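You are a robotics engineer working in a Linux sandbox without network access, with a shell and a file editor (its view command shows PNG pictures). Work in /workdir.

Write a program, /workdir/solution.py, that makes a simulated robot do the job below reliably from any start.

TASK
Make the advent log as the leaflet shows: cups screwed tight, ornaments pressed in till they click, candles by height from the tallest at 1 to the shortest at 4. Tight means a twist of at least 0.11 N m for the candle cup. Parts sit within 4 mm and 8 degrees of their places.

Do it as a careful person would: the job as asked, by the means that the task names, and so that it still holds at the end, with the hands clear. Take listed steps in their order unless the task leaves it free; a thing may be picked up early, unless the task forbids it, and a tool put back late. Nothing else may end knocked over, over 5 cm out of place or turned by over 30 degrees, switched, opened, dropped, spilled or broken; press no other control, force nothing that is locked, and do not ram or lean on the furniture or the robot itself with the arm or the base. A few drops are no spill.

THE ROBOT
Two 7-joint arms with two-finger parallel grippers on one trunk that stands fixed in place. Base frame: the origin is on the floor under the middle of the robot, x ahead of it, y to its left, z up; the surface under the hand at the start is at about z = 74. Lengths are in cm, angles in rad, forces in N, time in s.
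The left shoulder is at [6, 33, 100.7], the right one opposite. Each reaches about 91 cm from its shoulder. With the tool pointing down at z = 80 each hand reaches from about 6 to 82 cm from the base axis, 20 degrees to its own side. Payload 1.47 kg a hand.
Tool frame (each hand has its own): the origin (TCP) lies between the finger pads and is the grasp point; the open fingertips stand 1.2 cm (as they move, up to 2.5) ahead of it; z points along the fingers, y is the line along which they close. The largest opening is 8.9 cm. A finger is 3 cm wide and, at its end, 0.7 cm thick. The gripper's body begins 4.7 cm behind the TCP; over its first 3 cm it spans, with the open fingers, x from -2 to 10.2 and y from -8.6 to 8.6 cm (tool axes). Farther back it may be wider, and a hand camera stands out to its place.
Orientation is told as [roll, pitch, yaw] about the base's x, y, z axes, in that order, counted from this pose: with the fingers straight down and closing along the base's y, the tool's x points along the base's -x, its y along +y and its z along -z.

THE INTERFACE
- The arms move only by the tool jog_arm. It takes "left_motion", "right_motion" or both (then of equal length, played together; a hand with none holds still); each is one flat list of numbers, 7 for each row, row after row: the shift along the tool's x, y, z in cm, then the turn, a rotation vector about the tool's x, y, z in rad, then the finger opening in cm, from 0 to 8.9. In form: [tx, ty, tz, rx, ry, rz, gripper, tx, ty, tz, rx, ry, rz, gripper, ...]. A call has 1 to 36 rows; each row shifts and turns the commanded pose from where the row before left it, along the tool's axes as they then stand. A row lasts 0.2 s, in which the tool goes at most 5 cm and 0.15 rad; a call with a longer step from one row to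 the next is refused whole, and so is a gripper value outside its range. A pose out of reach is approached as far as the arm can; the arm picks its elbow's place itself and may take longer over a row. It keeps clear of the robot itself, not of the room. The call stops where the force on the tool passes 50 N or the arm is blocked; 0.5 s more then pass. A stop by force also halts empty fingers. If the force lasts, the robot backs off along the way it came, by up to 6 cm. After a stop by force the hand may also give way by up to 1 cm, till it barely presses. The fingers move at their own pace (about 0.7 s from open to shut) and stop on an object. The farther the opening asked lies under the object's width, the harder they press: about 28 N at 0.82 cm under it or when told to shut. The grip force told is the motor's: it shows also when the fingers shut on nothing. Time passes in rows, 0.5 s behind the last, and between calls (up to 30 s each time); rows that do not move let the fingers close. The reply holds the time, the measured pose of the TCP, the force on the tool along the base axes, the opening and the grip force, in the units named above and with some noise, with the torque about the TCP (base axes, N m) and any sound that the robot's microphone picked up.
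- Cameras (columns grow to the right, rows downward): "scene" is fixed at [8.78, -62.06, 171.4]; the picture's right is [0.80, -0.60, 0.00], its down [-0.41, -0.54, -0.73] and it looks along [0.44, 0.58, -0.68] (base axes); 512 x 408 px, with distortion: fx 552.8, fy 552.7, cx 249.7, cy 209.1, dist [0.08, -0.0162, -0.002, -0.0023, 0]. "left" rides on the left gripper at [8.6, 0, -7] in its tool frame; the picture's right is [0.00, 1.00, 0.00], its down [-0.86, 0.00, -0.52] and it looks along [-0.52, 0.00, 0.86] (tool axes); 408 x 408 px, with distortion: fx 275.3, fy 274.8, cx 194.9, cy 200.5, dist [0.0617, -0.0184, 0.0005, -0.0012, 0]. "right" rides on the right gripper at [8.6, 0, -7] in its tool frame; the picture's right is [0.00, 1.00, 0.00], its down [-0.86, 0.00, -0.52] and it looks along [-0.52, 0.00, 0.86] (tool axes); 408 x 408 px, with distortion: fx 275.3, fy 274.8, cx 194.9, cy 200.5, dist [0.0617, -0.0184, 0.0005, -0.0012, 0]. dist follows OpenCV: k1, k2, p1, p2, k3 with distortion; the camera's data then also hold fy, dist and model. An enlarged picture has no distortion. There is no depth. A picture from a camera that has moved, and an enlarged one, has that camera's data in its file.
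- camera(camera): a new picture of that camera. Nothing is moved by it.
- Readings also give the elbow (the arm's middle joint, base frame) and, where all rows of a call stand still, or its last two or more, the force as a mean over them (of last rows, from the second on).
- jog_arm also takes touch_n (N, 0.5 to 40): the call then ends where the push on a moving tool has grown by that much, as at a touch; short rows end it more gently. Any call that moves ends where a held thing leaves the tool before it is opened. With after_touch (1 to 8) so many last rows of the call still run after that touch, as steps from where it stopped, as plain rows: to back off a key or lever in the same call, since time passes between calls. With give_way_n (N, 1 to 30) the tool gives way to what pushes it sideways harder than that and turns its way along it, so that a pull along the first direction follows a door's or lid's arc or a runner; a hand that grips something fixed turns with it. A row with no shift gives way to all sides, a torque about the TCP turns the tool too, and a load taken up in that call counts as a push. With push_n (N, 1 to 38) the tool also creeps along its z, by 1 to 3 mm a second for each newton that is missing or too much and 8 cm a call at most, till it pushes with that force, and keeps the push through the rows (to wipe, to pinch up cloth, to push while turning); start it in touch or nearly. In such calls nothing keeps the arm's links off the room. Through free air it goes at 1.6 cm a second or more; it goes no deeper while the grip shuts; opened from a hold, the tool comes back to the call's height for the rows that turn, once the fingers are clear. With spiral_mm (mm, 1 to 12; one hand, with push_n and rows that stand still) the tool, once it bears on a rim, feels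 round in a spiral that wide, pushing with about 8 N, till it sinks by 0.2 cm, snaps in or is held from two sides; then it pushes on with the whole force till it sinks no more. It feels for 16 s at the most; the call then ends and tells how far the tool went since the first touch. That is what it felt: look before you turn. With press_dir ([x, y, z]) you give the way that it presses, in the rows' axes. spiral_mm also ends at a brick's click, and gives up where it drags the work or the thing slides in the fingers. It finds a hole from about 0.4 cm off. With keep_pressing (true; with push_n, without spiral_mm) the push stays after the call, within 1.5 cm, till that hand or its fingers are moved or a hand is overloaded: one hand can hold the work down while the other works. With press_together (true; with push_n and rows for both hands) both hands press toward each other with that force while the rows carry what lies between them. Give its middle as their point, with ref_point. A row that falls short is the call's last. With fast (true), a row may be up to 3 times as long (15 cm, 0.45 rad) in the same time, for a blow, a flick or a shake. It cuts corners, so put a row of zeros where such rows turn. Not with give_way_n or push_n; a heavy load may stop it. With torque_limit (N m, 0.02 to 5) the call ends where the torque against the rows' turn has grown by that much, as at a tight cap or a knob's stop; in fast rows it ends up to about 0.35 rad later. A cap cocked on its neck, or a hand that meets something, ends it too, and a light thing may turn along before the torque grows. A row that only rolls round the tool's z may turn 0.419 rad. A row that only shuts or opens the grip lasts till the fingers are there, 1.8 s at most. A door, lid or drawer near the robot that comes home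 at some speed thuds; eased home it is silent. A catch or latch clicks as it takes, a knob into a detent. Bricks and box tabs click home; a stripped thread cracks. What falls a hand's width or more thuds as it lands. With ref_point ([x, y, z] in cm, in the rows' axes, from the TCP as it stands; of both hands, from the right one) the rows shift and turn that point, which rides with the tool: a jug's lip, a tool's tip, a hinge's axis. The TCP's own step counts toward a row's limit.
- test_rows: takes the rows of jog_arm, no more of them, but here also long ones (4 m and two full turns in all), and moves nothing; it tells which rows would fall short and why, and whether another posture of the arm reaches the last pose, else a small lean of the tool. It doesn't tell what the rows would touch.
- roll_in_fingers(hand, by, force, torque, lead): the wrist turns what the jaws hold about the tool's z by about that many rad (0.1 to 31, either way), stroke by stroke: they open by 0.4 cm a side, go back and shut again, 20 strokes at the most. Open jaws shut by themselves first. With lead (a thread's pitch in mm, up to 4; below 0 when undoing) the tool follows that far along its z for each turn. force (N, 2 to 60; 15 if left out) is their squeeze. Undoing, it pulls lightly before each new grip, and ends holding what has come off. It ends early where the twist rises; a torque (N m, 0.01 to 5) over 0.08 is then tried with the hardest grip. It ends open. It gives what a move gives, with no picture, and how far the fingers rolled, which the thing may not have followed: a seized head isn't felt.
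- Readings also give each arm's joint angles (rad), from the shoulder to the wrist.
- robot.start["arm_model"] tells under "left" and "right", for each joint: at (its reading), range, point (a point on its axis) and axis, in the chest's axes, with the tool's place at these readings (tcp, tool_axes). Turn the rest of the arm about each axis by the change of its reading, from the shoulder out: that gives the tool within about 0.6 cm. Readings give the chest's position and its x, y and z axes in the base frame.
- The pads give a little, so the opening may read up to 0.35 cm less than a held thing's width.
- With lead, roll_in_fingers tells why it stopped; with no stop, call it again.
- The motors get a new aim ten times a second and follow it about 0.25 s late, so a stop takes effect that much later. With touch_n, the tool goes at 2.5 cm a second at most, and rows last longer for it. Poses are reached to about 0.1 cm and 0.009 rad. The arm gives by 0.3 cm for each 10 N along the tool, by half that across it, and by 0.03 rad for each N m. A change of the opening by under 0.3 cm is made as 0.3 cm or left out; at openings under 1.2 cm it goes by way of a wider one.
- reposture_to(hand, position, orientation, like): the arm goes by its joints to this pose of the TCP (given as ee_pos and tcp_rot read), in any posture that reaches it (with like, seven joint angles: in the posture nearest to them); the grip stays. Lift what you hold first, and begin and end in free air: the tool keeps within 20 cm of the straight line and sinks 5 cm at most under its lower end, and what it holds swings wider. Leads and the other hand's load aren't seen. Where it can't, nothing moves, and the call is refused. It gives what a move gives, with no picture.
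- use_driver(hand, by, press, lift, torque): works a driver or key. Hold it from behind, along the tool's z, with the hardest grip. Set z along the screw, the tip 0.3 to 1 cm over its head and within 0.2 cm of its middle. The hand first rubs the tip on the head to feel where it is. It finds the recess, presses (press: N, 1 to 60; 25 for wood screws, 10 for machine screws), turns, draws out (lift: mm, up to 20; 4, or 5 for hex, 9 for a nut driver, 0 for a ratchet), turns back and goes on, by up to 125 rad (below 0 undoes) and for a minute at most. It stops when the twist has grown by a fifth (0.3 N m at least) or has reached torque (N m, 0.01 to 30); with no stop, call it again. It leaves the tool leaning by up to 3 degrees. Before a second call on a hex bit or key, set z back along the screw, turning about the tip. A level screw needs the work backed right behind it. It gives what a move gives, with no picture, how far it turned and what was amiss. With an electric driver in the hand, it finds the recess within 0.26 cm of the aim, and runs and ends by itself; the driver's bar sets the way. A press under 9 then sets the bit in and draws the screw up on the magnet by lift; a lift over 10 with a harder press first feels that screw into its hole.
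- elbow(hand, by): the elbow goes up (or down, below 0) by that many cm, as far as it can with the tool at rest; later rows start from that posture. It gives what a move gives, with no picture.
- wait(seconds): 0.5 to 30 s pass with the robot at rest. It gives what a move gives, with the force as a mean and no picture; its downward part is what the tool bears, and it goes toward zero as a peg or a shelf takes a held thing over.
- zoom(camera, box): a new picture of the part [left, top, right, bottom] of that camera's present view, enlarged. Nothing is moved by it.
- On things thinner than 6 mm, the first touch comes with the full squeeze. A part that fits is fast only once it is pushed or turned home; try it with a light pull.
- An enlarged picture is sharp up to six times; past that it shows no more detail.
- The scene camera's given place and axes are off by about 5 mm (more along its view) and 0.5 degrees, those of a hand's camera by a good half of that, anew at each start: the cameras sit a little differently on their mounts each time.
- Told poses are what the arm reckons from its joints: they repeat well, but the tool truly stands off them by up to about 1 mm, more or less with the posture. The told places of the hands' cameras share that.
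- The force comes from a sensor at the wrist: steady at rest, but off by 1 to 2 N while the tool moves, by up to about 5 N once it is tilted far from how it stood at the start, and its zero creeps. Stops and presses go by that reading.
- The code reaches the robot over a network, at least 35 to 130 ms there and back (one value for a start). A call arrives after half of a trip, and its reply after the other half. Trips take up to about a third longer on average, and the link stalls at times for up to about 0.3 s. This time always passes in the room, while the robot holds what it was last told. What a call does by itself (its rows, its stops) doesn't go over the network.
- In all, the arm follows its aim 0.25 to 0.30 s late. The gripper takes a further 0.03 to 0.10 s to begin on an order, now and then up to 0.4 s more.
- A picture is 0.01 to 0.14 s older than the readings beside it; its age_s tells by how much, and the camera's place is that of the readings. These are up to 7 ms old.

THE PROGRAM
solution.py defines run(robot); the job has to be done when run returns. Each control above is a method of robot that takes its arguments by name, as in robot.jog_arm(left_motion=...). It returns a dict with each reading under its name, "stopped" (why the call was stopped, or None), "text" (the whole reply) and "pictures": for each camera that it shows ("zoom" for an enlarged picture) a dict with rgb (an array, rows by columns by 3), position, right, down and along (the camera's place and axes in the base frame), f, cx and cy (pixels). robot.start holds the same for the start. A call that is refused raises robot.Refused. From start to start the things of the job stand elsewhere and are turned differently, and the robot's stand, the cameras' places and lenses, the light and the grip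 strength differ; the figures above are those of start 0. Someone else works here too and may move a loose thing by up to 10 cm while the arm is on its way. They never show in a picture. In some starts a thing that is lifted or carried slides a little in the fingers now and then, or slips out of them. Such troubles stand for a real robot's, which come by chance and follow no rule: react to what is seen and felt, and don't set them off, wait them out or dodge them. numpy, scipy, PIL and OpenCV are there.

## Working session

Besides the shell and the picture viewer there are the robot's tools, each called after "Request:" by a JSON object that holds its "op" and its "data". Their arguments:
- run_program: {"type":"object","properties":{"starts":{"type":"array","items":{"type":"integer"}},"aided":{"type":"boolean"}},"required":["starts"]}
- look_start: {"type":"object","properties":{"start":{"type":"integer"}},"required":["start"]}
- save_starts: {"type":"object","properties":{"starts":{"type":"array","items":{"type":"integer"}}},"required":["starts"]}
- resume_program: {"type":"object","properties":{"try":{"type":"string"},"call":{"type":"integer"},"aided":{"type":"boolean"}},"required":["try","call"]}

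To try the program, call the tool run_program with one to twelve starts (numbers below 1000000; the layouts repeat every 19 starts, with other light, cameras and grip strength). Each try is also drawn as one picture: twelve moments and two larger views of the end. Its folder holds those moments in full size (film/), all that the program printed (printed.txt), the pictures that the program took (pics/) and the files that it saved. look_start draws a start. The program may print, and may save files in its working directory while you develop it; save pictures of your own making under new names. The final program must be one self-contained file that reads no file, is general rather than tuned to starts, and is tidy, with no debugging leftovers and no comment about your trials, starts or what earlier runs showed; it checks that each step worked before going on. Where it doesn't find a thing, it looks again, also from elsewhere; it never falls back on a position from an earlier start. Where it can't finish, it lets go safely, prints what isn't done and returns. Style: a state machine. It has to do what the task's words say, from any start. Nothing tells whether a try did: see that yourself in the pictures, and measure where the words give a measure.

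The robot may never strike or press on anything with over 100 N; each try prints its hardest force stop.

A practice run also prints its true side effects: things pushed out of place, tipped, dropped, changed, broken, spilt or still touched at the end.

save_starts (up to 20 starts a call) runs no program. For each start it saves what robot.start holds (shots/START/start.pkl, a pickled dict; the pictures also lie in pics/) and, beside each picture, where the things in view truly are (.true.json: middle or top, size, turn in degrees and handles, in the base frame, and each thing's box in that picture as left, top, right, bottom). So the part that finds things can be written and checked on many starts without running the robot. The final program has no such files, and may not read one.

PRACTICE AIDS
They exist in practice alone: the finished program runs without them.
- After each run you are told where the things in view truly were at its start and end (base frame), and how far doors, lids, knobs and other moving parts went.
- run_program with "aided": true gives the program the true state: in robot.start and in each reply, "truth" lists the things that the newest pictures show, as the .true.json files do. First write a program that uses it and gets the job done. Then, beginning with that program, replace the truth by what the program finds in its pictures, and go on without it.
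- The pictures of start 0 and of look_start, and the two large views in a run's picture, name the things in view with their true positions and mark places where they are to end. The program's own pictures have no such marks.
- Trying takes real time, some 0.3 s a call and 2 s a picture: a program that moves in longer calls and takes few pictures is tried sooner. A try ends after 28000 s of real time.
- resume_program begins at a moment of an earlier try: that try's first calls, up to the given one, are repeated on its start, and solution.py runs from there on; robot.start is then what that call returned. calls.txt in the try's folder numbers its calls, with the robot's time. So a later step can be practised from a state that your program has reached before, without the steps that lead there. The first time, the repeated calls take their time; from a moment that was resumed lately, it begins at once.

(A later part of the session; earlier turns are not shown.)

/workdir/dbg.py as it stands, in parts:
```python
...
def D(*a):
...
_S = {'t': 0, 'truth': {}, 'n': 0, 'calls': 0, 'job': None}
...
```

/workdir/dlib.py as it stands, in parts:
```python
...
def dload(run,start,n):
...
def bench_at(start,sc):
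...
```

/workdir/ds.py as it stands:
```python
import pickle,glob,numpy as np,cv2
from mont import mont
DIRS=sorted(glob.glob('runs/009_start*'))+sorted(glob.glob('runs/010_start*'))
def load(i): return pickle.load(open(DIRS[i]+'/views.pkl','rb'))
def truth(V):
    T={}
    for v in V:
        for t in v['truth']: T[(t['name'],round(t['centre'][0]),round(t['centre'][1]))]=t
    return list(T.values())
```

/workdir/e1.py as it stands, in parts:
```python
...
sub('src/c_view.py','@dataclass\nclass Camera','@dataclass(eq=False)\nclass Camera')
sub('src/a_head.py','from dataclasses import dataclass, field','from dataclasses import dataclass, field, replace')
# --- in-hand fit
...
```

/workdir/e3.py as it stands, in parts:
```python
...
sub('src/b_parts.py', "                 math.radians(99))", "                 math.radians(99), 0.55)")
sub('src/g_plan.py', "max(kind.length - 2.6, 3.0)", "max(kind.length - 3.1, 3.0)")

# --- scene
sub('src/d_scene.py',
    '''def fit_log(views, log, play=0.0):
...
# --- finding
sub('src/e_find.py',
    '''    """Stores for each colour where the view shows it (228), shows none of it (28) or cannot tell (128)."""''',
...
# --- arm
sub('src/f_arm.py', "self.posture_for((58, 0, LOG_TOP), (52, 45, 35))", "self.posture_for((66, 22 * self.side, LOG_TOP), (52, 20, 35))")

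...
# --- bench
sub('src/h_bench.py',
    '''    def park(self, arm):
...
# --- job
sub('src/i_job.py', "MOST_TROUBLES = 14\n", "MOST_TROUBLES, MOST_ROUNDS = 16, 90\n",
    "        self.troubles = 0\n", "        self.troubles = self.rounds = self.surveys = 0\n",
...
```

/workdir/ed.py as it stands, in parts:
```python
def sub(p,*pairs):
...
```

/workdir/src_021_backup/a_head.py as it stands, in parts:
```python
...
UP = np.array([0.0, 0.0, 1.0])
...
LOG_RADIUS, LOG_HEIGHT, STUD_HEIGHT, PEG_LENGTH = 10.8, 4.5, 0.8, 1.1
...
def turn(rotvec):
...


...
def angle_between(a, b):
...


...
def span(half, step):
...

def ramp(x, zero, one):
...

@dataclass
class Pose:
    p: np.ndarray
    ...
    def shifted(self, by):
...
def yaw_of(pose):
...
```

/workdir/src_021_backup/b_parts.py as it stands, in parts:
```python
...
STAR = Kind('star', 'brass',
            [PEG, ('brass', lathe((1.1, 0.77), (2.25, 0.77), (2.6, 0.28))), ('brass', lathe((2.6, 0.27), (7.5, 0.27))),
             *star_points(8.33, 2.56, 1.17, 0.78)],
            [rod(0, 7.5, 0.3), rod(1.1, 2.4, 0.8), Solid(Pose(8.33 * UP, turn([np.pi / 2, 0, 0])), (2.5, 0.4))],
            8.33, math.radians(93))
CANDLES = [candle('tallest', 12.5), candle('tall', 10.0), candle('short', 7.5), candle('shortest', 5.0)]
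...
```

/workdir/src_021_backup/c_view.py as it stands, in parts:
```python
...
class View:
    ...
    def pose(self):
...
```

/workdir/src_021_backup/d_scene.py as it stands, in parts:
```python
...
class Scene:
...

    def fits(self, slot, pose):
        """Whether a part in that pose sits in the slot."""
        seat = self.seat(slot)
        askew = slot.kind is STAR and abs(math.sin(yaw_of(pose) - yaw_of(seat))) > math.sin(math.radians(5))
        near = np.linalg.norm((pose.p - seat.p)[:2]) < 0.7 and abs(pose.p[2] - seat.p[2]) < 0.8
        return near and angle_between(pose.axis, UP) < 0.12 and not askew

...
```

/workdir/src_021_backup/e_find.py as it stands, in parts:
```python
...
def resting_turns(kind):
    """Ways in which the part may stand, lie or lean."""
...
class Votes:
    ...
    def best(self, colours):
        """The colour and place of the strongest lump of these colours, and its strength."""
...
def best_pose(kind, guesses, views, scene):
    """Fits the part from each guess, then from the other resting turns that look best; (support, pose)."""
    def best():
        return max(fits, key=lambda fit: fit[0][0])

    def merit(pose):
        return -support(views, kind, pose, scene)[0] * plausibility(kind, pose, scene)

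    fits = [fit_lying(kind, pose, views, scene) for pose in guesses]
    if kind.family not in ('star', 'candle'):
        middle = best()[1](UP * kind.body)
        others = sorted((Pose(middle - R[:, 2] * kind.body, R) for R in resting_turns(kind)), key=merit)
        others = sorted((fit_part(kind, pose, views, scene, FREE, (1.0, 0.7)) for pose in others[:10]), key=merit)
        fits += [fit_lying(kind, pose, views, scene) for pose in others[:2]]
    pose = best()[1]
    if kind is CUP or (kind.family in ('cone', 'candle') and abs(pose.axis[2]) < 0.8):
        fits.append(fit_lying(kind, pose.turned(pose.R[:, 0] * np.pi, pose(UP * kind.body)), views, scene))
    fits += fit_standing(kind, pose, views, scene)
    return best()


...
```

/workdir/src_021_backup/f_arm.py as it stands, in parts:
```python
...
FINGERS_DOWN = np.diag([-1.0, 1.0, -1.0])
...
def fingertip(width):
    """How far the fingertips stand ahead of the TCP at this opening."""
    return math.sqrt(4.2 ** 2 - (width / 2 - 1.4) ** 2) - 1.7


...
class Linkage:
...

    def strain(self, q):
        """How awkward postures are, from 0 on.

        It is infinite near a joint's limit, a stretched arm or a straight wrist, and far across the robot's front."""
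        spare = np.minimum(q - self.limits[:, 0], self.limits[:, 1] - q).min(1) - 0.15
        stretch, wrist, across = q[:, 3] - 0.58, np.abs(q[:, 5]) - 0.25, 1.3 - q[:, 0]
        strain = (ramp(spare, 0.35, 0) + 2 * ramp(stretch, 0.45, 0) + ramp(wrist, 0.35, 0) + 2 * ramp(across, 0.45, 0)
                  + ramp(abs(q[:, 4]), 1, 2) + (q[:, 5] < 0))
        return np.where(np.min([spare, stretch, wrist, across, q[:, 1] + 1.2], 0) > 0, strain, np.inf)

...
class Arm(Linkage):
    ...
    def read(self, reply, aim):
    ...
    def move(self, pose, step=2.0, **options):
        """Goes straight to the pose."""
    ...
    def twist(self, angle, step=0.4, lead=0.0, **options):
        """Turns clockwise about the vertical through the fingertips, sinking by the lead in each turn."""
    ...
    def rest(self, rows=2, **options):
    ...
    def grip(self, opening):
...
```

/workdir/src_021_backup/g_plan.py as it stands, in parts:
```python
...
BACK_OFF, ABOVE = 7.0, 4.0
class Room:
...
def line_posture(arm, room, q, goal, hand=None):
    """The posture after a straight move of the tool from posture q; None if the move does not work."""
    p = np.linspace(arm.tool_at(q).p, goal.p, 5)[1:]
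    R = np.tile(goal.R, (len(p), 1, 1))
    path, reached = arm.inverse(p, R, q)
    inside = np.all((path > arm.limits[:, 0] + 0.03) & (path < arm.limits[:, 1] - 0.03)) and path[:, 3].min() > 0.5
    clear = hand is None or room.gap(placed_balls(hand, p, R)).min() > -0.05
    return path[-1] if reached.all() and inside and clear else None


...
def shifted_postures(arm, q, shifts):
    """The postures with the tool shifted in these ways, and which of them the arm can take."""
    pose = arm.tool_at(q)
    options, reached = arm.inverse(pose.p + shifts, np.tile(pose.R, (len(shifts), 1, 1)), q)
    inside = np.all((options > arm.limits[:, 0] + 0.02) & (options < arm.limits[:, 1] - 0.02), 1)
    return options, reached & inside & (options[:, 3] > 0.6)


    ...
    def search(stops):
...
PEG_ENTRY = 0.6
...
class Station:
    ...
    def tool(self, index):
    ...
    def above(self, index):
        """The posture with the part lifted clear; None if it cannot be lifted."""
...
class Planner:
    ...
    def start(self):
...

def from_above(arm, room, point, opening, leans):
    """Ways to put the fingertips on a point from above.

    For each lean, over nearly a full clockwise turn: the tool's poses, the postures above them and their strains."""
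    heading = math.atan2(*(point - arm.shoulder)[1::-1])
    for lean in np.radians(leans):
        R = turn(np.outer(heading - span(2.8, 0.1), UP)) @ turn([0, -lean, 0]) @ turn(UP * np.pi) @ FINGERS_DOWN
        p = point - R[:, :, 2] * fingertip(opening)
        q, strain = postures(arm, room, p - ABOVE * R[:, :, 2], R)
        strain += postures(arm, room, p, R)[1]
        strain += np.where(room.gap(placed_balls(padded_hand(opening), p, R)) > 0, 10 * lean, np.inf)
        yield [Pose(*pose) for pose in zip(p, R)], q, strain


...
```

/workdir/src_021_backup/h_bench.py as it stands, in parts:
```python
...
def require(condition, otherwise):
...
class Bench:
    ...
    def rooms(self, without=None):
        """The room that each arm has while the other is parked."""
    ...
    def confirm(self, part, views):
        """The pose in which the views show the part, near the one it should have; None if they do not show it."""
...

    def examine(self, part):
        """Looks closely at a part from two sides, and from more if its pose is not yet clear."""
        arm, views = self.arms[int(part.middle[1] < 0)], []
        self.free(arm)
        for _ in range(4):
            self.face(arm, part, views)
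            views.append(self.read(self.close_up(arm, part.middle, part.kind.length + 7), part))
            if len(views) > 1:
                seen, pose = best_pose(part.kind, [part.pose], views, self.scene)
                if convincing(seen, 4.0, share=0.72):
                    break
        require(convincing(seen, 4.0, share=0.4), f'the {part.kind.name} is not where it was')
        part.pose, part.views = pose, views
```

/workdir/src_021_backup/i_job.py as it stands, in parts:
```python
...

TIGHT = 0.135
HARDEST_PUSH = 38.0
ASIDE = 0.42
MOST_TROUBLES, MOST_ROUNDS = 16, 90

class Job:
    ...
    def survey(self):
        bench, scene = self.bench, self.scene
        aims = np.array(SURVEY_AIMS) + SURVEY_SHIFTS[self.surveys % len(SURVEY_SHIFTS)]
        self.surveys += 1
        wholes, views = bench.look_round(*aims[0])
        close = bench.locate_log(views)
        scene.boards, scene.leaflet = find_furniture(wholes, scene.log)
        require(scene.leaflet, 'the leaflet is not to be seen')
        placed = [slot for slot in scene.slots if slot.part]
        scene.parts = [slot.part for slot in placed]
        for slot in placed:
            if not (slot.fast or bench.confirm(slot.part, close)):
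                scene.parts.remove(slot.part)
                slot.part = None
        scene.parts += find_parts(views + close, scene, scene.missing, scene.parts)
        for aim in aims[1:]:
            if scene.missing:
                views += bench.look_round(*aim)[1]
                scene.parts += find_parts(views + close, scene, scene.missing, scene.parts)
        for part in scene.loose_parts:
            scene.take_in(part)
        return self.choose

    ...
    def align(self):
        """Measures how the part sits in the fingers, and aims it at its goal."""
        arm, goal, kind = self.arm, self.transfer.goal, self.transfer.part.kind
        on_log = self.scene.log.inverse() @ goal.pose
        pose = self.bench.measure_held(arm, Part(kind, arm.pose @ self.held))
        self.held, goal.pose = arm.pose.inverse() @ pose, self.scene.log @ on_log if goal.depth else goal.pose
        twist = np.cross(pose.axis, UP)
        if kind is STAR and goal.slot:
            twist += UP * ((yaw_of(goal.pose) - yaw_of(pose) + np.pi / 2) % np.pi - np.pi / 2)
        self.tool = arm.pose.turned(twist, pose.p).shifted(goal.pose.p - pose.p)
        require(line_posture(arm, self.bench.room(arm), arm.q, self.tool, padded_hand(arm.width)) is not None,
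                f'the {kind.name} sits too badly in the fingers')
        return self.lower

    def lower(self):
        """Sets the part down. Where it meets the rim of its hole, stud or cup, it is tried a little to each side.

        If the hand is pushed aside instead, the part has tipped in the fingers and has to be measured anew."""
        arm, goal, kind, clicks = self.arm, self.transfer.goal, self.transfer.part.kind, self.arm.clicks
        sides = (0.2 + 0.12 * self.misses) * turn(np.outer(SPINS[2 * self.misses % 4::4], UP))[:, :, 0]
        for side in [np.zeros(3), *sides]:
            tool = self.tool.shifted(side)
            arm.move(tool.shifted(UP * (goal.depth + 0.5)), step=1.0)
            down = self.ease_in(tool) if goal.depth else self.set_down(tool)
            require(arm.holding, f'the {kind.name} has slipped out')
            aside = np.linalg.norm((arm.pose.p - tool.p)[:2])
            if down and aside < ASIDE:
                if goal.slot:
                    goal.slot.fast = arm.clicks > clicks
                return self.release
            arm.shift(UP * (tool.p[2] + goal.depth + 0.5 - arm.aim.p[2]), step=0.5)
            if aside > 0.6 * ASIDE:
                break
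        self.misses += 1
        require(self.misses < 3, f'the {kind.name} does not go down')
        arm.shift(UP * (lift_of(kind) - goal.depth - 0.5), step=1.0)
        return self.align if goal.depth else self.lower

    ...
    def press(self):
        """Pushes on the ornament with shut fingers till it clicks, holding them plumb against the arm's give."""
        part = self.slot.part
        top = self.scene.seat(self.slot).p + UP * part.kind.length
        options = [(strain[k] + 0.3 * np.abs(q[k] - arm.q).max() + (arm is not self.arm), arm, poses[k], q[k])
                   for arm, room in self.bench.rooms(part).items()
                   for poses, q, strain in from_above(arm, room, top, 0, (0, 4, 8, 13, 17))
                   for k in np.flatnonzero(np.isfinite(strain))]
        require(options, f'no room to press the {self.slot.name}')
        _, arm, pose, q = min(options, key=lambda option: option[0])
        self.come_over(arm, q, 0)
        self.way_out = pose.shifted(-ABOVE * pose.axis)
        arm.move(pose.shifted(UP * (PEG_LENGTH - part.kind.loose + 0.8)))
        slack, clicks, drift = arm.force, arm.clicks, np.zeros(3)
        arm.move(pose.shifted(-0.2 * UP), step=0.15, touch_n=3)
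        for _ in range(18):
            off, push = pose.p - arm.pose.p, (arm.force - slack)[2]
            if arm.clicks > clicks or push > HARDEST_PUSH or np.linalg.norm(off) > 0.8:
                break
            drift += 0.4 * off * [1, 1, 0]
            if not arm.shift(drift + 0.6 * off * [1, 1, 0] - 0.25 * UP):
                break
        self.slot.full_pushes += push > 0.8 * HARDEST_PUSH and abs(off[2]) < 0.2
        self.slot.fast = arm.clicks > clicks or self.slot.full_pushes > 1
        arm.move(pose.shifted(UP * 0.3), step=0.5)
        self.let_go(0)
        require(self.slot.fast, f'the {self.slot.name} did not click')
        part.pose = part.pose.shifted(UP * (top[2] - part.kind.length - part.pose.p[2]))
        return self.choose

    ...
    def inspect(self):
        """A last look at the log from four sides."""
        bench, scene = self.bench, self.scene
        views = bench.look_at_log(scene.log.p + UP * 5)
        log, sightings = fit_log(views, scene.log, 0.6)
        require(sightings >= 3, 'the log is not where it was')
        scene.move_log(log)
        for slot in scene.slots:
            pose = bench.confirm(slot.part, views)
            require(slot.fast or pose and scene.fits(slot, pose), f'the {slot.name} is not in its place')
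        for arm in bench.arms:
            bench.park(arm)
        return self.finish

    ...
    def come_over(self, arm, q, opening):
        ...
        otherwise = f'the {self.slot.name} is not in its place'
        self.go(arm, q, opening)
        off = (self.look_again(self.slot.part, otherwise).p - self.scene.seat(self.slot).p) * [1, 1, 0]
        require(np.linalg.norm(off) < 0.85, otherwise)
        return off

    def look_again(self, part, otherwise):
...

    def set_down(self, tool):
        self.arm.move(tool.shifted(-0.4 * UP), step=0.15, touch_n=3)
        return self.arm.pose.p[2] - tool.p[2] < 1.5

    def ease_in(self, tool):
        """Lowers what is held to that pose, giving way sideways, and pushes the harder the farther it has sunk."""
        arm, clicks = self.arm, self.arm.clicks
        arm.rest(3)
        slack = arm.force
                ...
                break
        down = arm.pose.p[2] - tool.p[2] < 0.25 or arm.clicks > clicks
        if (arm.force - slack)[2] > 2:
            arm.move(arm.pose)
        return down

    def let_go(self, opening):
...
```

```bash
cd /workdir; cat > t51.py <<'EOF'
import re,sys,glob,numpy as np
np.set_printoptions(precision=2,suppress=True,linewidth=200)
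A=lambda s:np.array([float(x) for x in s.replace(',',' ').split()])
for run in sys.argv[1:]:
  for d in sorted(glob.glob(f'runs/{run}_start*')):
    q={}; w={}; seen=set()
    for l in open(d+'/dbg.txt'):
        m=re.search(r"rep (\w) .* w (\S+) \('q', array\(\[([^\]]*)",l)
        if m:
            n=A(m[3]); o=q.get(m[1]); q[m[1]]=n; w[m[1]]=m[2]
            if o is not None and (n[5]*o[5]<0 or n[3]>2.8): print(d[5:],'ok ',m[1],'w',m[2],o,n)
        m=re.search(r"REFUSED reposture_to (\w)\w+ \[([^\]]*)\] (.*)",l)
        if m:
            n=A(m[2]); o=q.get(m[1]); key=tuple(n.round(0))
            if key not in seen and o is not None and (min(n[5],o[5])<0): print(d[5:],'REF',m[1],'w',w[m[1]],o,n,m[3][:20])
            seen.add(key)
EOF
python3 t51.py 019 020 021; python3 -c "
import pickle,numpy as np
s=pickle.load(open('shots/0/start.pkl','rb')); print(np.array(s['arm_model']['left']['range']).round(2).T)"
```

```text
019_start212 ok  r w 8.89 [ 0.47 -0.28  0.02  2.44  0.18  0.64  2.72] [ 0.99 -0.96 -0.    2.86 -0.6   0.98 -1.87]
019_start212 ok  r w 0.0 [-0.15 -0.97  0.02  2.66  0.24  1.09  2.58] [ 0.36 -0.83  0.    2.85  0.4   0.62  2.45]
019_start216 ok  r w 4.39 [ 0.72  0.32  0.    2.06 -0.33  1.28 -0.41] [ 0.42 -0.49  0.01  3.06 -1.84  0.24 -0.99]
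021_start234 ok  r w 8.87 [-0.14  0.58  0.    1.36  0.56  1.49  1.04] [ 0.17 -0.91  0.03  2.94  0.42  0.55  2.51]
021_start235 ok  r w 4.33 [ 0.    0.41 -0.03  1.94  0.3   1.36  0.35] [ 0.79 -0.28  0.04  2.84 -1.16  0.86  2.34]
021_start235 ok  r w 4.33 [ 0.79 -0.28  0.04  2.84 -1.16  0.86  2.34] [ 0.76 -0.16  0.05  2.83 -1.27  0.82  2.48]
021_start235 ok  r w 8.88 [ 0.35 -0.06  0.05  2.34  0.86  0.79  1.37] [ 0.63 -0.78 -0.01  2.94  0.55  0.46  2.29]
021_start235 ok  l w 8.88 [-0.24 -0.13 -0.07  2.23  0.61  1.31  1.04] [ 0.44 -0.84 -0.01  2.88 -0.63  0.7  -2.04]
021_start235 ok  l w 8.88 [ 0.77 -0.38  0.02  2.66 -0.87  0.72 -1.45] [ 0.42 -0.84  0.    2.88 -0.61  0.69 -2.06]
021_start241 ok  r w 8.88 [ 0.48 -0.71 -0.01  2.58 -1.    0.49 -1.57] [ 1.18 -0.88 -0.01  2.94 -0.63  0.66 -2.07]
021_start241 ok  r w 8.88 [ 1.24 -0.21  0.03  2.58 -0.98  0.49 -1.57] [ 1.61 -0.95  0.04  2.92 -0.64  0.97 -1.71]
021_start242 ok  l w 4.45 [ 0.24  0.49  0.01  1.75 -0.13  1.36 -0.22] [ 0.52 -0.33  0.    2.96  0.87 -0.59 -0.46]
021_start242 REF l w 4.45 [ 0.52 -0.33  0.    2.96  0.87 -0.59 -0.46] [ 0.51  0.65  0.    3.12  0.43 -1.55  0.3 ] it found no way ther
021_start242 ok  l w 4.45 [ 0.52 -0.33  0.    2.96  0.87 -0.59 -0.46] [ 0.61 -0.42 -0.02  2.86  1.23 -0.53 -0.82]
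021_start242 ok  l w 4.45 [ 0.6  -0.49  0.    2.59  1.85 -0.52 -1.52] [ 0.54  0.08  0.02  2.85  1.14 -1.04 -0.61]
021_start242 ok  l w 4.45 [ 0.55 -0.28  0.05  2.62  1.59 -0.92 -1.32] [ 0.5   0.19  0.05  2.87  1.01 -1.24 -0.52]
021_start242 ok  l w 4.45 [ 0.53 -0.33  0.09  2.64  1.47 -0.98 -1.3 ] [ 0.48  0.17  0.09  2.87  0.95 -1.27 -0.5 ]
021_start242 ok  l w 4.45 [ 0.52 -0.34  0.14  2.64  1.41 -0.96 -1.27] [ 0.46  0.16  0.12  2.88  0.93 -1.26 -0.5 ]
021_start242 ok  l w 4.45 [ 0.46  0.16  0.12  2.88  0.93 -1.26 -0.5 ] [-0.16 -0.96  0.02  2.65  0.24  1.09  2.58]
021_start242 ok  l w 4.42 [-0.15 -0.96  0.01  2.65  0.23  1.09  2.58] [ 0.67  0.55 -0.02  2.68 -0.29 -1.16 -0.02]
021_start242 REF l w 2.82 [ 0.55 -0.01  0.06  2.52 -0.64 -0.51  0.41] [ 0.63  0.91  0.    1.11 -0.81  1.33 -1.17] it found no way ther
021_start242 REF l w 2.82 [ 0.55 -0.01  0.06  2.52 -0.64 -0.51  0.41] [ 0.59  0.45  0.03  1.81 -0.73  0.41 -0.38] it found no way ther
021_start242 REF l w 2.82 [ 0.59 -0.1  -0.06  2.33 -1.28 -0.38  1.04] [ 0.65  0.83  0.    0.93 -0.78  1.53 -1.34] it found no way ther
021_start242 REF l w 2.82 [ 0.59 -0.1  -0.06  2.33 -1.28 -0.38  1.04] [ 0.62  0.37 -0.03  1.63 -1.03  0.57 -0.15] it found no way ther
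021_start242 REF l w 2.82 [ 0.59 -0.11 -0.07  2.15 -1.73 -0.38  1.52] [ 0.72  0.61  0.    1.54 -0.8   1.29 -1.02] it found no way ther
021_start242 ok  l w 3.65 [ 0.7   0.75  0.    2.43 -0.25 -1.11 -0.01] [ 0.94 -0.18  0.01  3.    0.01 -0.75 -0.  ]
021_start242 ok  l w 3.65 [ 0.94 -0.18  0.01  3.    0.01 -0.75 -0.  ] [ 0.04 -0.23 -0.01  2.07 -0.03  1.34  2.65]
021_start242 ok  l w 4.35 [-0.15 -0.96  0.02  2.65  0.23  1.09  2.59] [ 0.69  0.54 -0.    2.69 -0.23 -1.15 -0.02]
021_start242 REF l w 2.75 [ 0.66  0.37  0.05  2.56 -0.24 -0.85  0.04] [0.25 0.41 0.   1.79 1.06 0.61 1.55] it found no way ther
021_start242 ok  l w 2.75 [ 0.45  0.39  0.04  2.17  0.47 -0.12  0.74] [0.24 0.41 0.01 1.79 1.05 0.61 1.55]
021_start246 ok  l w 4.04 [-0.16 -0.97  0.02  2.65  0.24  1.09  2.58] [ 0.46 -0.88  0.04  2.82  0.23  0.77  2.72]
[[-3.05 -2.02 -3.05 -0.05 -3.05 -1.66 -3.05]
 [ 3.05  2.06  3.05  3.16  3.05  3.11  3.05]]
```

```bash
cd /workdir; cat ed.py
cat > /tmp/e.py <<'EOF'
from ed import *
sub('src/f_arm.py','return math.sqrt(4.2 ** 2 - (width / 2 - 1.4) ** 2) - 1.7','return math.sqrt(5.5 ** 2 - (width / 2 - 0.85) ** 2) - 3.0',
 'stretch, wrist, across = q[:, 3] - 0.58, np.abs(q[:, 5]) - 0.25, 1.3 - q[:, 0]','stretch, wrist, across = q[:, 3] - 0.58, q[:, 5] - 0.25, 1.3 - q[:, 0]',
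 '+ ramp(abs(q[:, 4]), 1, 2) + (q[:, 5] < 0))','+ ramp(abs(q[:, 4]), 1, 2))')
sub('src/g_plan.py','''    inside = np.all((path > arm.limits[:, 0] + 0.03) & (path < arm.limits[:, 1] - 0.03)) and path[:, 3].min() > 0.5
''','''    inside = np.all(arm.spare(path) > 0.03) and 0.5 < path[:, 3].min() and path[:, 3].max() < 3.05
''','''    inside = np.all((options > arm.limits[:, 0] + 0.02) & (options < arm.limits[:, 1] - 0.02), 1)
    return options, reached & inside & (options[:, 3] > 0.6)
''','''    return options, reached & (arm.spare(options) > 0.02) & (options[:, 3] > 0.6)
''','''def from_above(arm, room, point, opening, leans):
    """Ways to put the fingertips on a point from above.

    For each lean, over nearly a full clockwise turn: the tool's poses, the postures above them and their strains."""
    heading = math.atan2(*(point - arm.shoulder)[1::-1])
    for lean in np.radians(leans):
        R = turn(np.outer(heading - span(2.8, 0.1), UP)) @ turn([0, -lean, 0]) @ turn(UP * np.pi) @ FINGERS_DOWN
''','''def from_above(arm, room, point, opening, leans, about_own_axis=False):
    """Ways to put the fingertips on a point from above, over nearly a full clockwise turn about the vertical.

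    For each lean: the tool's poses, the postures above them and their strains."""
    heading, turns = math.atan2(*(point - arm.shoulder)[1::-1]), turn(np.outer(np.pi - span(2.8, 0.1), UP))
    for lean in np.radians(leans):
        R = turn([0, -lean, 0]) @ turns if about_own_axis else turns @ turn([0, lean, 0])
        R = turn(UP * heading) @ R @ FINGERS_DOWN
''')
sub('src/f_arm.py','''    def strain(self, q):
''','''    def spare(self, q):
        """How far postures are from the nearest limit of a joint."""
        return np.minimum(q - self.limits[:, 0], self.limits[:, 1] - q).min(1)

    def strain(self, q):
''','''        spare = np.minimum(q - self.limits[:, 0], self.limits[:, 1] - q).min(1) - 0.15
        stretch, wrist, across = q[:, 3] - 0.58, q[:, 5] - 0.25, 1.3 - q[:, 0]
''','''        spare, stretch, wrist, across = self.spare(q) - 0.15, q[:, 3] - 0.58, q[:, 5] - 0.25, 1.3 - q[:, 0]
''')
sub('src/e_find.py','''    if kind.family not in ('star', 'candle'):
        middle = best()[1](UP * kind.body)
        others = sorted((Pose(middle - R[:, 2] * kind.body, R) for R in resting_turns(kind)), key=merit)
''','''    if kind not in CANDLES:
        middle = best()[1](UP * kind.body)
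        others = sorted((Pose(middle - R[:, 2] * kind.body, R) for R in resting_turns(kind)), key=merit)
''')
EOF
PYTHONPATH=. python3 /tmp/e.py; cat t27.py; cat sv.py; cat t13.py
```

```text
def sub(p,*pairs):
    p='/workdir/'+p; s=open(p).read()
    for a,b in zip(pairs[::2],pairs[1::2]):
        assert s.count(a)==1,(p,s.count(a),a)
        s=s.replace(a,b)
    open(p,'w').write(s)
def cut(p,start,end,new):
    p='/workdir/'+p; s=open(p).read(); assert s.count(start)==1,(p,s.count(start),start); i=s.index(start); j=s.index(end,i) if end else len(s)
    open(p,'w').write(s[:i]+new+s[j:])
from sv import *
f=sys.argv[1]
s=pickle.load(open(f,'rb')); sc=unpack(s['scene']); V=[mkview(v) for v in s['views']]
print([ (p.kind.name) for p in sc.parts], s['wanted'])
t0=time.time(); P=find_parts(V,sc,[K[n] for n in s['wanted']],sc.parts); print(time.time()-t0)
for p in P: print(p.kind.name,p.middle,np.degrees(p.tilt).round())
if len(sys.argv)>2:
    pt=np.array(eval(sys.argv[2]))
    ims=[draw(v,P) for v in V if v.shows(pt,-2)]
    ims=[cv2.resize(i,(400,400)) for i in ims][:8]
    while len(ims)%4: ims.append(ims[0]*0)
    cv2.imwrite('/tmp/o.png',np.vstack([np.hstack(ims[i:i+4]) for i in range(0,len(ims),4)]))
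from dlib import *
import re
def mkview(v):
    pic=dict(v[5]); pic['rgb']=cv2.imdecode(pic['rgb'],1)
    return View(pic,Camera(v[1],Pose(v[2],v[3])),v[4].astype(float))
def truth_of(start):
    T={}
    for f in glob.glob('shots/%d/pics/*.true.json'%(start%19)):
        d=json.load(open(f))
        for t in (d if isinstance(d,list) else d.get('things',d.get('truth'))): T[(t['name'],round(t['centre'][0]),round(t['centre'][1]))]=t
    for t in truth(load(start%19)): T[(t['name'],round(t['centre'][0]),round(t['centre'][1]))]=t
    return list(T.values())
def survey_of(d):
    s=pickle.load(open(sorted(glob.glob(d+'/survey_*.pkl'))[0],'rb')); sc=unpack(s['scene']); sc.parts=[]
    return [mkview(v) for v in s['views']],sc,s
if __name__=='__main__':
  for d in sys.argv[1:]:
    start=int(d.split('start')[1].strip('/')); V,sc,s=survey_of(d); T=truth_of(start); t0=time.time()
    P=find_parts(V,sc,KIT)
    print(d,len(P),'boards',len(sc.boards),'%.1f s'%(time.time()-t0))
    for p in P:
        e,a,t=compare(p,T)
        if abs(e).max()>.25 or abs(a)>6: print('   ',p.kind.name,t['centre'],t['tilt'],e,round(a))
from dev import *
for i in map(int,sys.argv[1:]):
    sc=scene_of(i); rb=FakeRobot(i); arms=[Arm(rb,h) for h in HANDS]; t0=time.time()
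    print('layout',i,sc.log.p[:2])
    for fam in ('cup','cone','toadstool','star','candle'):
        for step in range(12):
            todo=[p for p in sc.parts if p.kind.family==fam and not any(s.part is p for s in sc.slots)]
            if not todo: break
            PL=[Planner(sc,{a:Room(sc.solids(p)) for a in arms},p) for p in sorted(todo,key=lambda p:-p.tilt)]
            best=next((t for level in range(4) for pl in PL if (t:=pl.best(level))),None)
            if not best:
                for pl in PL: print('   NONE',fam,pl.part.middle.round(),round(np.degrees(pl.part.tilt)),[(k.arm.hand,np.unique(np.degrees(k.holds.lean[np.isfinite(k.cost).any(1)]).round()).tolist()) for k in pl.start])
                for p in todo: sc.parts.remove(p)
                break
            p=best.part; H=best.pick.holds; g=best.goal
            if len(sys.argv)==2 or p.tilt>.1 or H.lean[best.take[0]]>.3 or best.cost>6 or not g.slot: print('  ',p.kind.name,p.middle.round(),round(np.degrees(p.tilt)),best.pick.arm.hand,'->','SLOT' if g.slot else 'hole' if g.depth else 'up' if g.pose.axis[2]>.9 else 'lie',g.pose.p[:2].round(),'lean',round(np.degrees(H.lean[best.take[0]])),'w',H.width[best.take[0]],'cost %.1f = %.1f %.1f %.1f'%(best.cost,H.cost[best.take],best.pick.cost[best.take],best.place.cost[best.put]))
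            p.pose=left_at(best).pose
            if g.slot: g.slot.part=p; p.pose=sc.seat(g.slot)
    print('   %.1f s'%(time.time()-t0))
```

```bash
cd /workdir; cat dev.py | head -60; cat > t52.py <<'EOF'
from dlib import *
for run,start,n in [(21,241,41),(21,238,43),(21,240,38),(21,238,41),(21,240,39),(21,240,40),(21,240,41),(21,244,42)]:
    k,poses,V,sc,T=dload(run,start,n)
    part=[p for p in sc.parts if p.kind is k][0]; part.pose=poses[0]; b=bench_at(start%19,sc)
    for v in V: b.read(v,part)
    t0=time.time(); seen,pose=best_pose(k,[poses[0]],V[:2],sc); t=[t for t in T if t['name']=='star pick'][0]
    print(start,n,len(V),seen,pose(UP*k.length/2)-t['centre'],np.degrees(angle_between(pose.axis,UP)).round(),t['tilt'],'%.1fs'%(time.time()-t0))
EOF
python3 t52.py; python3 sv.py runs/021_start241 runs/021_start240 runs/021_start238
```

```text
import sys,glob,pickle,time
exec(''.join(open(f).read() for f in sorted(glob.glob(__import__('os').environ.get('SRC','/workdir/src')+'/*.py'))))
from ds import load,truth,mont
DEBUG=0
np.set_printoptions(precision=3,suppress=True,linewidth=170)
def dataset(i):
    V=load(i); cams={h:Camera() for h in HANDS}
    for h in HANDS: cams[h].balance([v['rgb'] for v in V if v['hand']==h and v['tag']==('wide',0)])
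    out=[]
    for v in V:
        balls=np.zeros((0,4))
        if 'hand_balls' in globals():
            b=hand_balls(v['w']); T=tool_pose(v['pos'],v['rot']); balls=np.c_[T(b[:,:3]),b[:,3]]
        w=View(v,cams[v['hand']],balls); w.tag=v['tag']; w.hand=v['hand']; w.raw=v; out.append(w)
    return out,cams,truth(V)
def setup(i):
    W,cams,T=dataset(i); sc=Scene()
    log=find_log([w for w in W if w.tag[0]=='log'])[0]
    sc.log,n=fit_log([w for w in W if w.tag[0] in('log','tile')],log,play=0.3)
    sc.boards,sc.leaflet=find_furniture([w for w in W if w.tag[0]=='wide'],sc.log)
    return W,cams,T,sc
def tname(k): return {'cup':'candle cup','cone':'frosted cone','toadstool':'wooden toadstool','star':'star pick'}.get(k.name,k.name)
def compare(p,T):
    c=p.pose(UP*p.kind.length/2)
    t=min((t for t in T if t['name']==tname(p.kind)),key=lambda t:np.linalg.norm(c-t['centre']))
    return c-t['centre'],np.degrees(p.tilt)-t['tilt'],t
def draw(view,parts,scale=1):
    im=cv2.resize(view.rgb[...,::-1],None,fx=scale,fy=scale)
    for p in parts:
        if view.shows(p.middle,3):
            for col,P,n in outline(view,visible_pieces(p.kind,p.pose,None)):
                for u in (view.project(P)+.5)*scale-.5: cv2.circle(im,(int(round(u[0]*16)),int(round(u[1]*16))),14,(0,255,0),-1,cv2.LINE_AA,4)
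    return im
def scene_of(i):
    l,b,f,P=pickle.load(open('/workdir/v/scenes.pkl','rb'))[i]; K={k.name:k for k in KIT}
    return Scene(Pose(*l),[Pose(*x) for x in b],Pose(*f),[Part(K[n],Pose(p,R)) for n,p,R in P])
class FakeRobot:
    Refused=KeyError
    def __init__(s,i): s.start=pickle.load(open('/workdir/shots/%d/start.pkl'%i,'rb'))
241 41 4 [24.013 25.428] [-0.038 -0.009 -0.035] 93.0 93 0.4s
238 43 4 [25.097 26.451] [-0.111 -0.053  0.013] 92.0 93 0.5s
240 38 4 [21.742 23.335] [ 0.119 -0.058  0.076] 85.0 85 0.5s
238 41 2 [24.151 25.241] [-0.039 -0.11  -0.005] 79.0 78 0.5s
240 39 2 [25.494 26.495] [ 0.061 -0.025  0.008] 86.0 85 0.5s
240 40 2 [26.905 28.332] [-0.068 -0.001 -0.031] 92.0 93 0.5s
240 41 2 [21.903 24.734] [-0.022  0.053 -0.039] 92.0 93 0.5s
244 42 2 [23.406 25.355] [ 0.081  0.074 -0.07 ] 92.0 93 0.5s
runs/021_start241 13 boards 2 9.7 s
runs/021_start240 12 boards 2 15.2 s
runs/021_start238 13 boards 2 11.0 s
```

```bash
cd /workdir; cat > /tmp/e.py <<'EOF'
from ed import *
sub('src/d_scene.py','''    def fits(self, slot, pose):
        """Whether a part in that pose sits in the slot."""
        seat = self.seat(slot)
        askew = slot.kind is STAR and abs(math.sin(yaw_of(pose) - yaw_of(seat))) > math.sin(math.radians(5))
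        near = np.linalg.norm((pose.p - seat.p)[:2]) < 0.7 and abs(pose.p[2] - seat.p[2]) < 0.8
''','''    def fits(self, slot, pose, leeway=1.0):
        """Whether a part in that pose sits in the slot."""
        seat = self.seat(slot)
        askew = slot.kind is STAR and abs(askew_by(pose, seat)) > math.radians(4.5) * leeway
        near = np.linalg.norm((pose.p - seat.p)[:2]) < 0.7 * leeway and abs(pose.p[2] - seat.p[2]) < 0.8
''')
sub('src/a_head.py','''@dataclass
class Solid:''','''def askew_by(pose, goal):
    """How far a thing that looks the same from behind has to turn about the vertical to stand as its goal does."""
    return (yaw_of(goal) - yaw_of(pose) + np.pi / 2) % np.pi - np.pi / 2


@dataclass
class Solid:''')
sub('src/h_bench.py','''    def examine(self, part):''','''    def in_place(self, slot, views, leeway=1.0):
        pose = self.confirm(slot.part, views)
        return pose and self.scene.fits(slot, pose, leeway)

    def examine(self, part):''')
sub('src/i_job.py','if not (slot.fast or bench.confirm(slot.part, close)):','if not (slot.fast or bench.in_place(slot, close)):',
'twist += UP * ((yaw_of(goal.pose) - yaw_of(pose) + np.pi / 2) % np.pi - np.pi / 2)','twist += UP * askew_by(pose, goal.pose)',
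'''            pose = bench.confirm(slot.part, views)
            require(slot.fast or pose and scene.fits(slot, pose), f'the {slot.name} is not in its place')
''','''            require(slot.fast or bench.in_place(slot, views, LEEWAY), f'the {slot.name} is not in its place')
''','''        off = (self.look_again(self.slot.part, otherwise).p - self.scene.seat(self.slot).p) * [1, 1, 0]
        require(np.linalg.norm(off) < 0.85, otherwise)
        return off
''','''        pose = self.look_again(self.slot.part, otherwise)
        require(self.scene.fits(self.slot, pose, LEEWAY), otherwise)
        return (pose.p - self.scene.seat(self.slot).p) * [1, 1, 0]
''','ASIDE = 0.42\n','ASIDE, LEEWAY = 0.42, 1.25\n','TIGHT = 0.135','TIGHT = 0.14',
'''till it clicks, holding them plumb against the arm's give."""
        part = self.slot.part
        top = self.scene.seat(self.slot).p + UP * part.kind.length
        options = [(strain[k] + 0.3 * np.abs(q[k] - arm.q).max() + (arm is not self.arm), arm, poses[k], q[k])
                   for arm, room in self.bench.rooms(part).items()
                   for poses, q, strain in from_above(arm, room, top, 0, (0, 4, 8, 13, 17))
''','''till it clicks, holding them plumb against the arm's give.

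        The ridge of the star's top point has to lie across both fingers, or it wedges in between them."""
        part, ridged = self.slot.part, self.slot.kind is STAR
        top = self.scene.seat(self.slot).p + UP * part.kind.length
        options = [(strain[k] + 0.3 * np.abs(q[k] - arm.q).max() + (arm is not self.arm)
                    + 10 * ridged * (poses[k].R[:, 0] @ part.pose.R[:, 1]) ** 2, arm, poses[k], q[k])
                   for arm, room in self.bench.rooms(part).items()
                   for poses, q, strain in from_above(arm, room, top, 0, (0, 4, 8, 13, 17), about_own_axis=ridged)
''','or np.linalg.norm(off) > 0.8:','or np.linalg.norm(off[:2]) > 0.6 or off[2] > 0.3:',
'''        arm.move(pose.shifted(UP * (PEG_LENGTH - part.kind.loose + 0.8)))''','''        arm.move(pose.shifted(UP * (PEG_LENGTH - part.kind.loose + 0.7)))''',
'''        arm.move(pose.shifted(UP * 0.3), step=0.5)
''','''        arm.move(pose.shifted(UP * (PEG_LENGTH - part.kind.loose + 0.2)), step=0.5)
''',
'''            down = self.ease_in(tool) if goal.depth else self.set_down(tool)
''','''            short = self.ease_in(tool) if goal.depth else self.set_down(tool)
''','''            if down and aside < ASIDE:
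''','''            if short < {PEG_ENTRY: 0.14, 0: 1.5}.get(goal.depth, 0.25) and aside < ASIDE:
''','''    def set_down(self, tool):
        self.arm.move(tool.shifted(-0.4 * UP), step=0.15, touch_n=3)
        return self.arm.pose.p[2] - tool.p[2] < 1.5
''','''    def set_down(self, tool):
        """Lowers what is held till it touches; gives how far above that pose this was."""
        self.arm.move(tool.shifted(-0.4 * UP), step=0.15, touch_n=3)
        return self.arm.pose.p[2] - tool.p[2]
''','''giving way sideways, and pushes the harder the farther it has sunk."""''','''giving way sideways, and pushes the harder the farther it has sunk.

        Gives how far above the pose it has come to a stop."""''','''        down = arm.pose.p[2] - tool.p[2] < 0.25 or arm.clicks > clicks
''','''        short = 0.0 if arm.clicks > clicks else arm.pose.p[2] - tool.p[2]
''','        return down\n','        return short\n')
EOF
PYTHONPATH=. python3 /tmp/e.py; cat > x4.py <<'EOF'

# ---- experiment: star first, then try to turn it once it has snapped
_ls = leaflet_slots
def STOP(job, name, nxt):
    if name == 'survey' and job.surveys == 1:
        job.scene.slots.sort(key=lambda s: s.kind is not STAR)
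    if name == 'press':
        arm, slot = job.arm, job.slot; part = slot.part
        def look(tag):
            pose = job.look_again(part, 'x'); D('XX', tag, 'askew %.1f' % np.degrees(askew_by(pose, job.scene.seat(slot))), [(t['name'], t['centre'], t['yaw']) for t in _S['last'] if 'log' in t['name'] or 'star' in t['name']])
        look('after press')
        up = arm.aim
        for lim in (0.08, 0.2):
            arm.grip(2.4); arm.move(up.shifted(-(ABOVE + 3.2) * up.axis * -1), step=0.5, touch_n=6)
            arm.grip(0); arm.rest(3)
            arm.twist(0.22, step=0.02, torque_limit=lim); arm.rest(3)
            arm.grip(2.4); arm.move(up); look('after twist %g' % lim)
        return True
    return job.troubles >= 5
EOF
./build.sh dev x4.py; (for i in 0 1 2 3 4 5 6 7 8 9 10 11 12 13 14 15 16 17 18; do python3 t13.py $i $i 2>&1 | awk '/^layout/{n++} n==1'; done > /tmp/t13.txt &) ; sed -i 's/^for i in map(int,sys.argv\[1:\]):/for i in dict.fromkeys(map(int,sys.argv[1:])):/' t13.py
```

```text
2372 solution.py
```

Request:
{"op": "run_program", "data": {"starts": [264,228], "aided": true}}

```text
start 264: the program ran to its end; ended at 147 s after 104 calls; force stops 0; side effects: none; picture: runs/022_start264/film.png
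truly, at the start (base frame, cm): log slice middle [68.7, 3.2, 76.6], turned -89.0 degrees; tallest candle middle [73.5, 27.7, 80.6], turned 93.0 degrees; tall candle middle [73.8, 21.7, 79.4], turned 93.0 degrees; short candle middle [73.2, 33.7, 78.1], turned 93.0 degrees; shortest candle middle [67.0, 27.3, 76.9], turned 93.0 degrees; candle cup middle [61.6, 34.3, 77.0], turned -61.0 degrees; candle cup middle [61.3, 23.2, 77.0], turned 173.0 degrees; candle cup middle [80.3, -16.5, 75.4], turned -77.0 degrees; candle cup middle [68.0, -22.1, 77.0], turned 100.0 degrees; frosted cone middle [51.0, -13.2, 75.4], turned 176.0 degrees; frosted cone middle [65.8, -27.0, 77.2], turned -90.0 degrees; wooden toadstool middle [51.8, -17.6, 76.3], turned 152.0 degrees; wooden toadstool middle [61.0, -32.4, 75.7], turned -18.0 degrees; star pick middle [72.3, -21.0, 79.9], turned -90.0 degrees; candle board middle [67.0, 27.3, 74.8], turned -87.0 degrees
truly, at the end (base frame, cm): log slice middle [68.7, 3.2, 76.6], turned -88.0 degrees; tallest candle middle [73.5, 27.7, 80.6], turned 93.0 degrees; tall candle middle [73.8, 21.7, 79.4], turned 93.0 degrees; short candle middle [73.2, 33.7, 78.1], turned 93.0 degrees; shortest candle middle [67.0, 27.3, 76.9], turned 93.0 degrees; candle cup middle [61.6, 34.3, 77.0], turned -61.0 degrees; candle cup middle [61.3, 23.2, 77.0], turned 173.0 degrees; candle cup middle [80.3, -16.5, 75.4], turned -77.0 degrees; candle cup middle [68.0, -22.1, 77.0], turned 100.0 degrees; frosted cone middle [51.0, -13.2, 75.4], turned 176.0 degrees; frosted cone middle [65.8, -27.0, 77.2], turned -90.0 degrees; wooden toadstool middle [51.8, -17.6, 76.3], turned 151.0 degrees; wooden toadstool middle [61.0, -32.4, 75.7], turned -18.0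 degrees; star pick middle [68.7, 3.2, 82.9], turned -88.0 degrees; advent log leaflet middle [92.8, 0.5, 87.3], turned -91.0 degrees; pick board middle [65.8, -21.0, 74.8], turned -90.0 degrees
t 146 cpu 17

start 228: the program ran to its end; ended at 133 s after 105 calls; force stops 0; side effects: none; picture: runs/022_start228/film.png
truly, at the start (base frame, cm): log slice middle [66.1, 6.5, 76.6], turned -88.0 degrees; tallest candle middle [71.6, 31.5, 80.6], turned 86.0 degrees; tall candle middle [71.2, 25.6, 79.4], turned 86.0 degrees; short candle middle [76.9, 33.9, 77.7], turned -1.0 degrees; shortest candle middle [65.1, 32.0, 76.9], turned 86.0 degrees; candle cup middle [57.9, 41.0, 77.0], turned 76.0 degrees; candle cup middle [58.6, 24.2, 77.0], turned -83.0 degrees; candle cup middle [72.7, -10.5, 77.0], turned 92.0 degrees; candle cup middle [76.2, -24.9, 77.0], turned -107.0 degrees; frosted cone middle [59.7, -11.0, 77.2], turned -88.0 degrees; frosted cone middle [66.6, -22.7, 77.2], turned -88.0 degrees; wooden toadstool middle [66.2, -10.7, 76.8], turned -88.0 degrees; wooden toadstool middle [60.2, -23.0, 76.8], turned -88.0 degrees; star pick middle [72.9, -16.5, 79.9], turned -88.0 degrees; two-hook tree half middle [70.3, -69.9, 85.0], turned -90.0 degrees; tree board middle [74.3, -70.5, 74.8], turned -90.0 degrees
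truly, at the end (base frame, cm): log slice middle [66.0, 6.6, 76.6], turned -88.0 degrees; tallest candle middle [71.6, 31.5, 80.6], turned 86.0 degrees; tall candle middle [71.2, 25.6, 79.4], turned 86.0 degrees; short candle middle [76.9, 33.9, 77.7], turned -1.0 degrees; shortest candle middle [65.1, 32.0, 76.9], turned 86.0 degrees; candle cup middle [57.9, 41.0, 77.0], turned 76.0 degrees; candle cup middle [58.6, 24.2, 77.0], turned -83.0 degrees; candle cup middle [72.7, -10.5, 77.0], turned 92.0 degrees; candle cup middle [76.2, -24.9, 77.0], turned -107.0 degrees; frosted cone middle [59.7, -11.0, 77.2], turned -88.0 degrees; frosted cone middle [66.6, -22.7, 77.2], turned -88.0 degrees; wooden toadstool middle [66.2, -10.7, 76.8], turned -88.0 degrees; wooden toadstool middle [60.1, -23.0, 76.8], turned -88.0 degrees; star pick middle [66.0, 6.6, 82.9], turned -85.0 degrees; advent log leaflet middle [93.2, 2.5, 87.3], turned -91.0 degrees; pick board middle [66.4, -16.7, 74.8], turned -88.0 degrees
t 133 cpu 19
```

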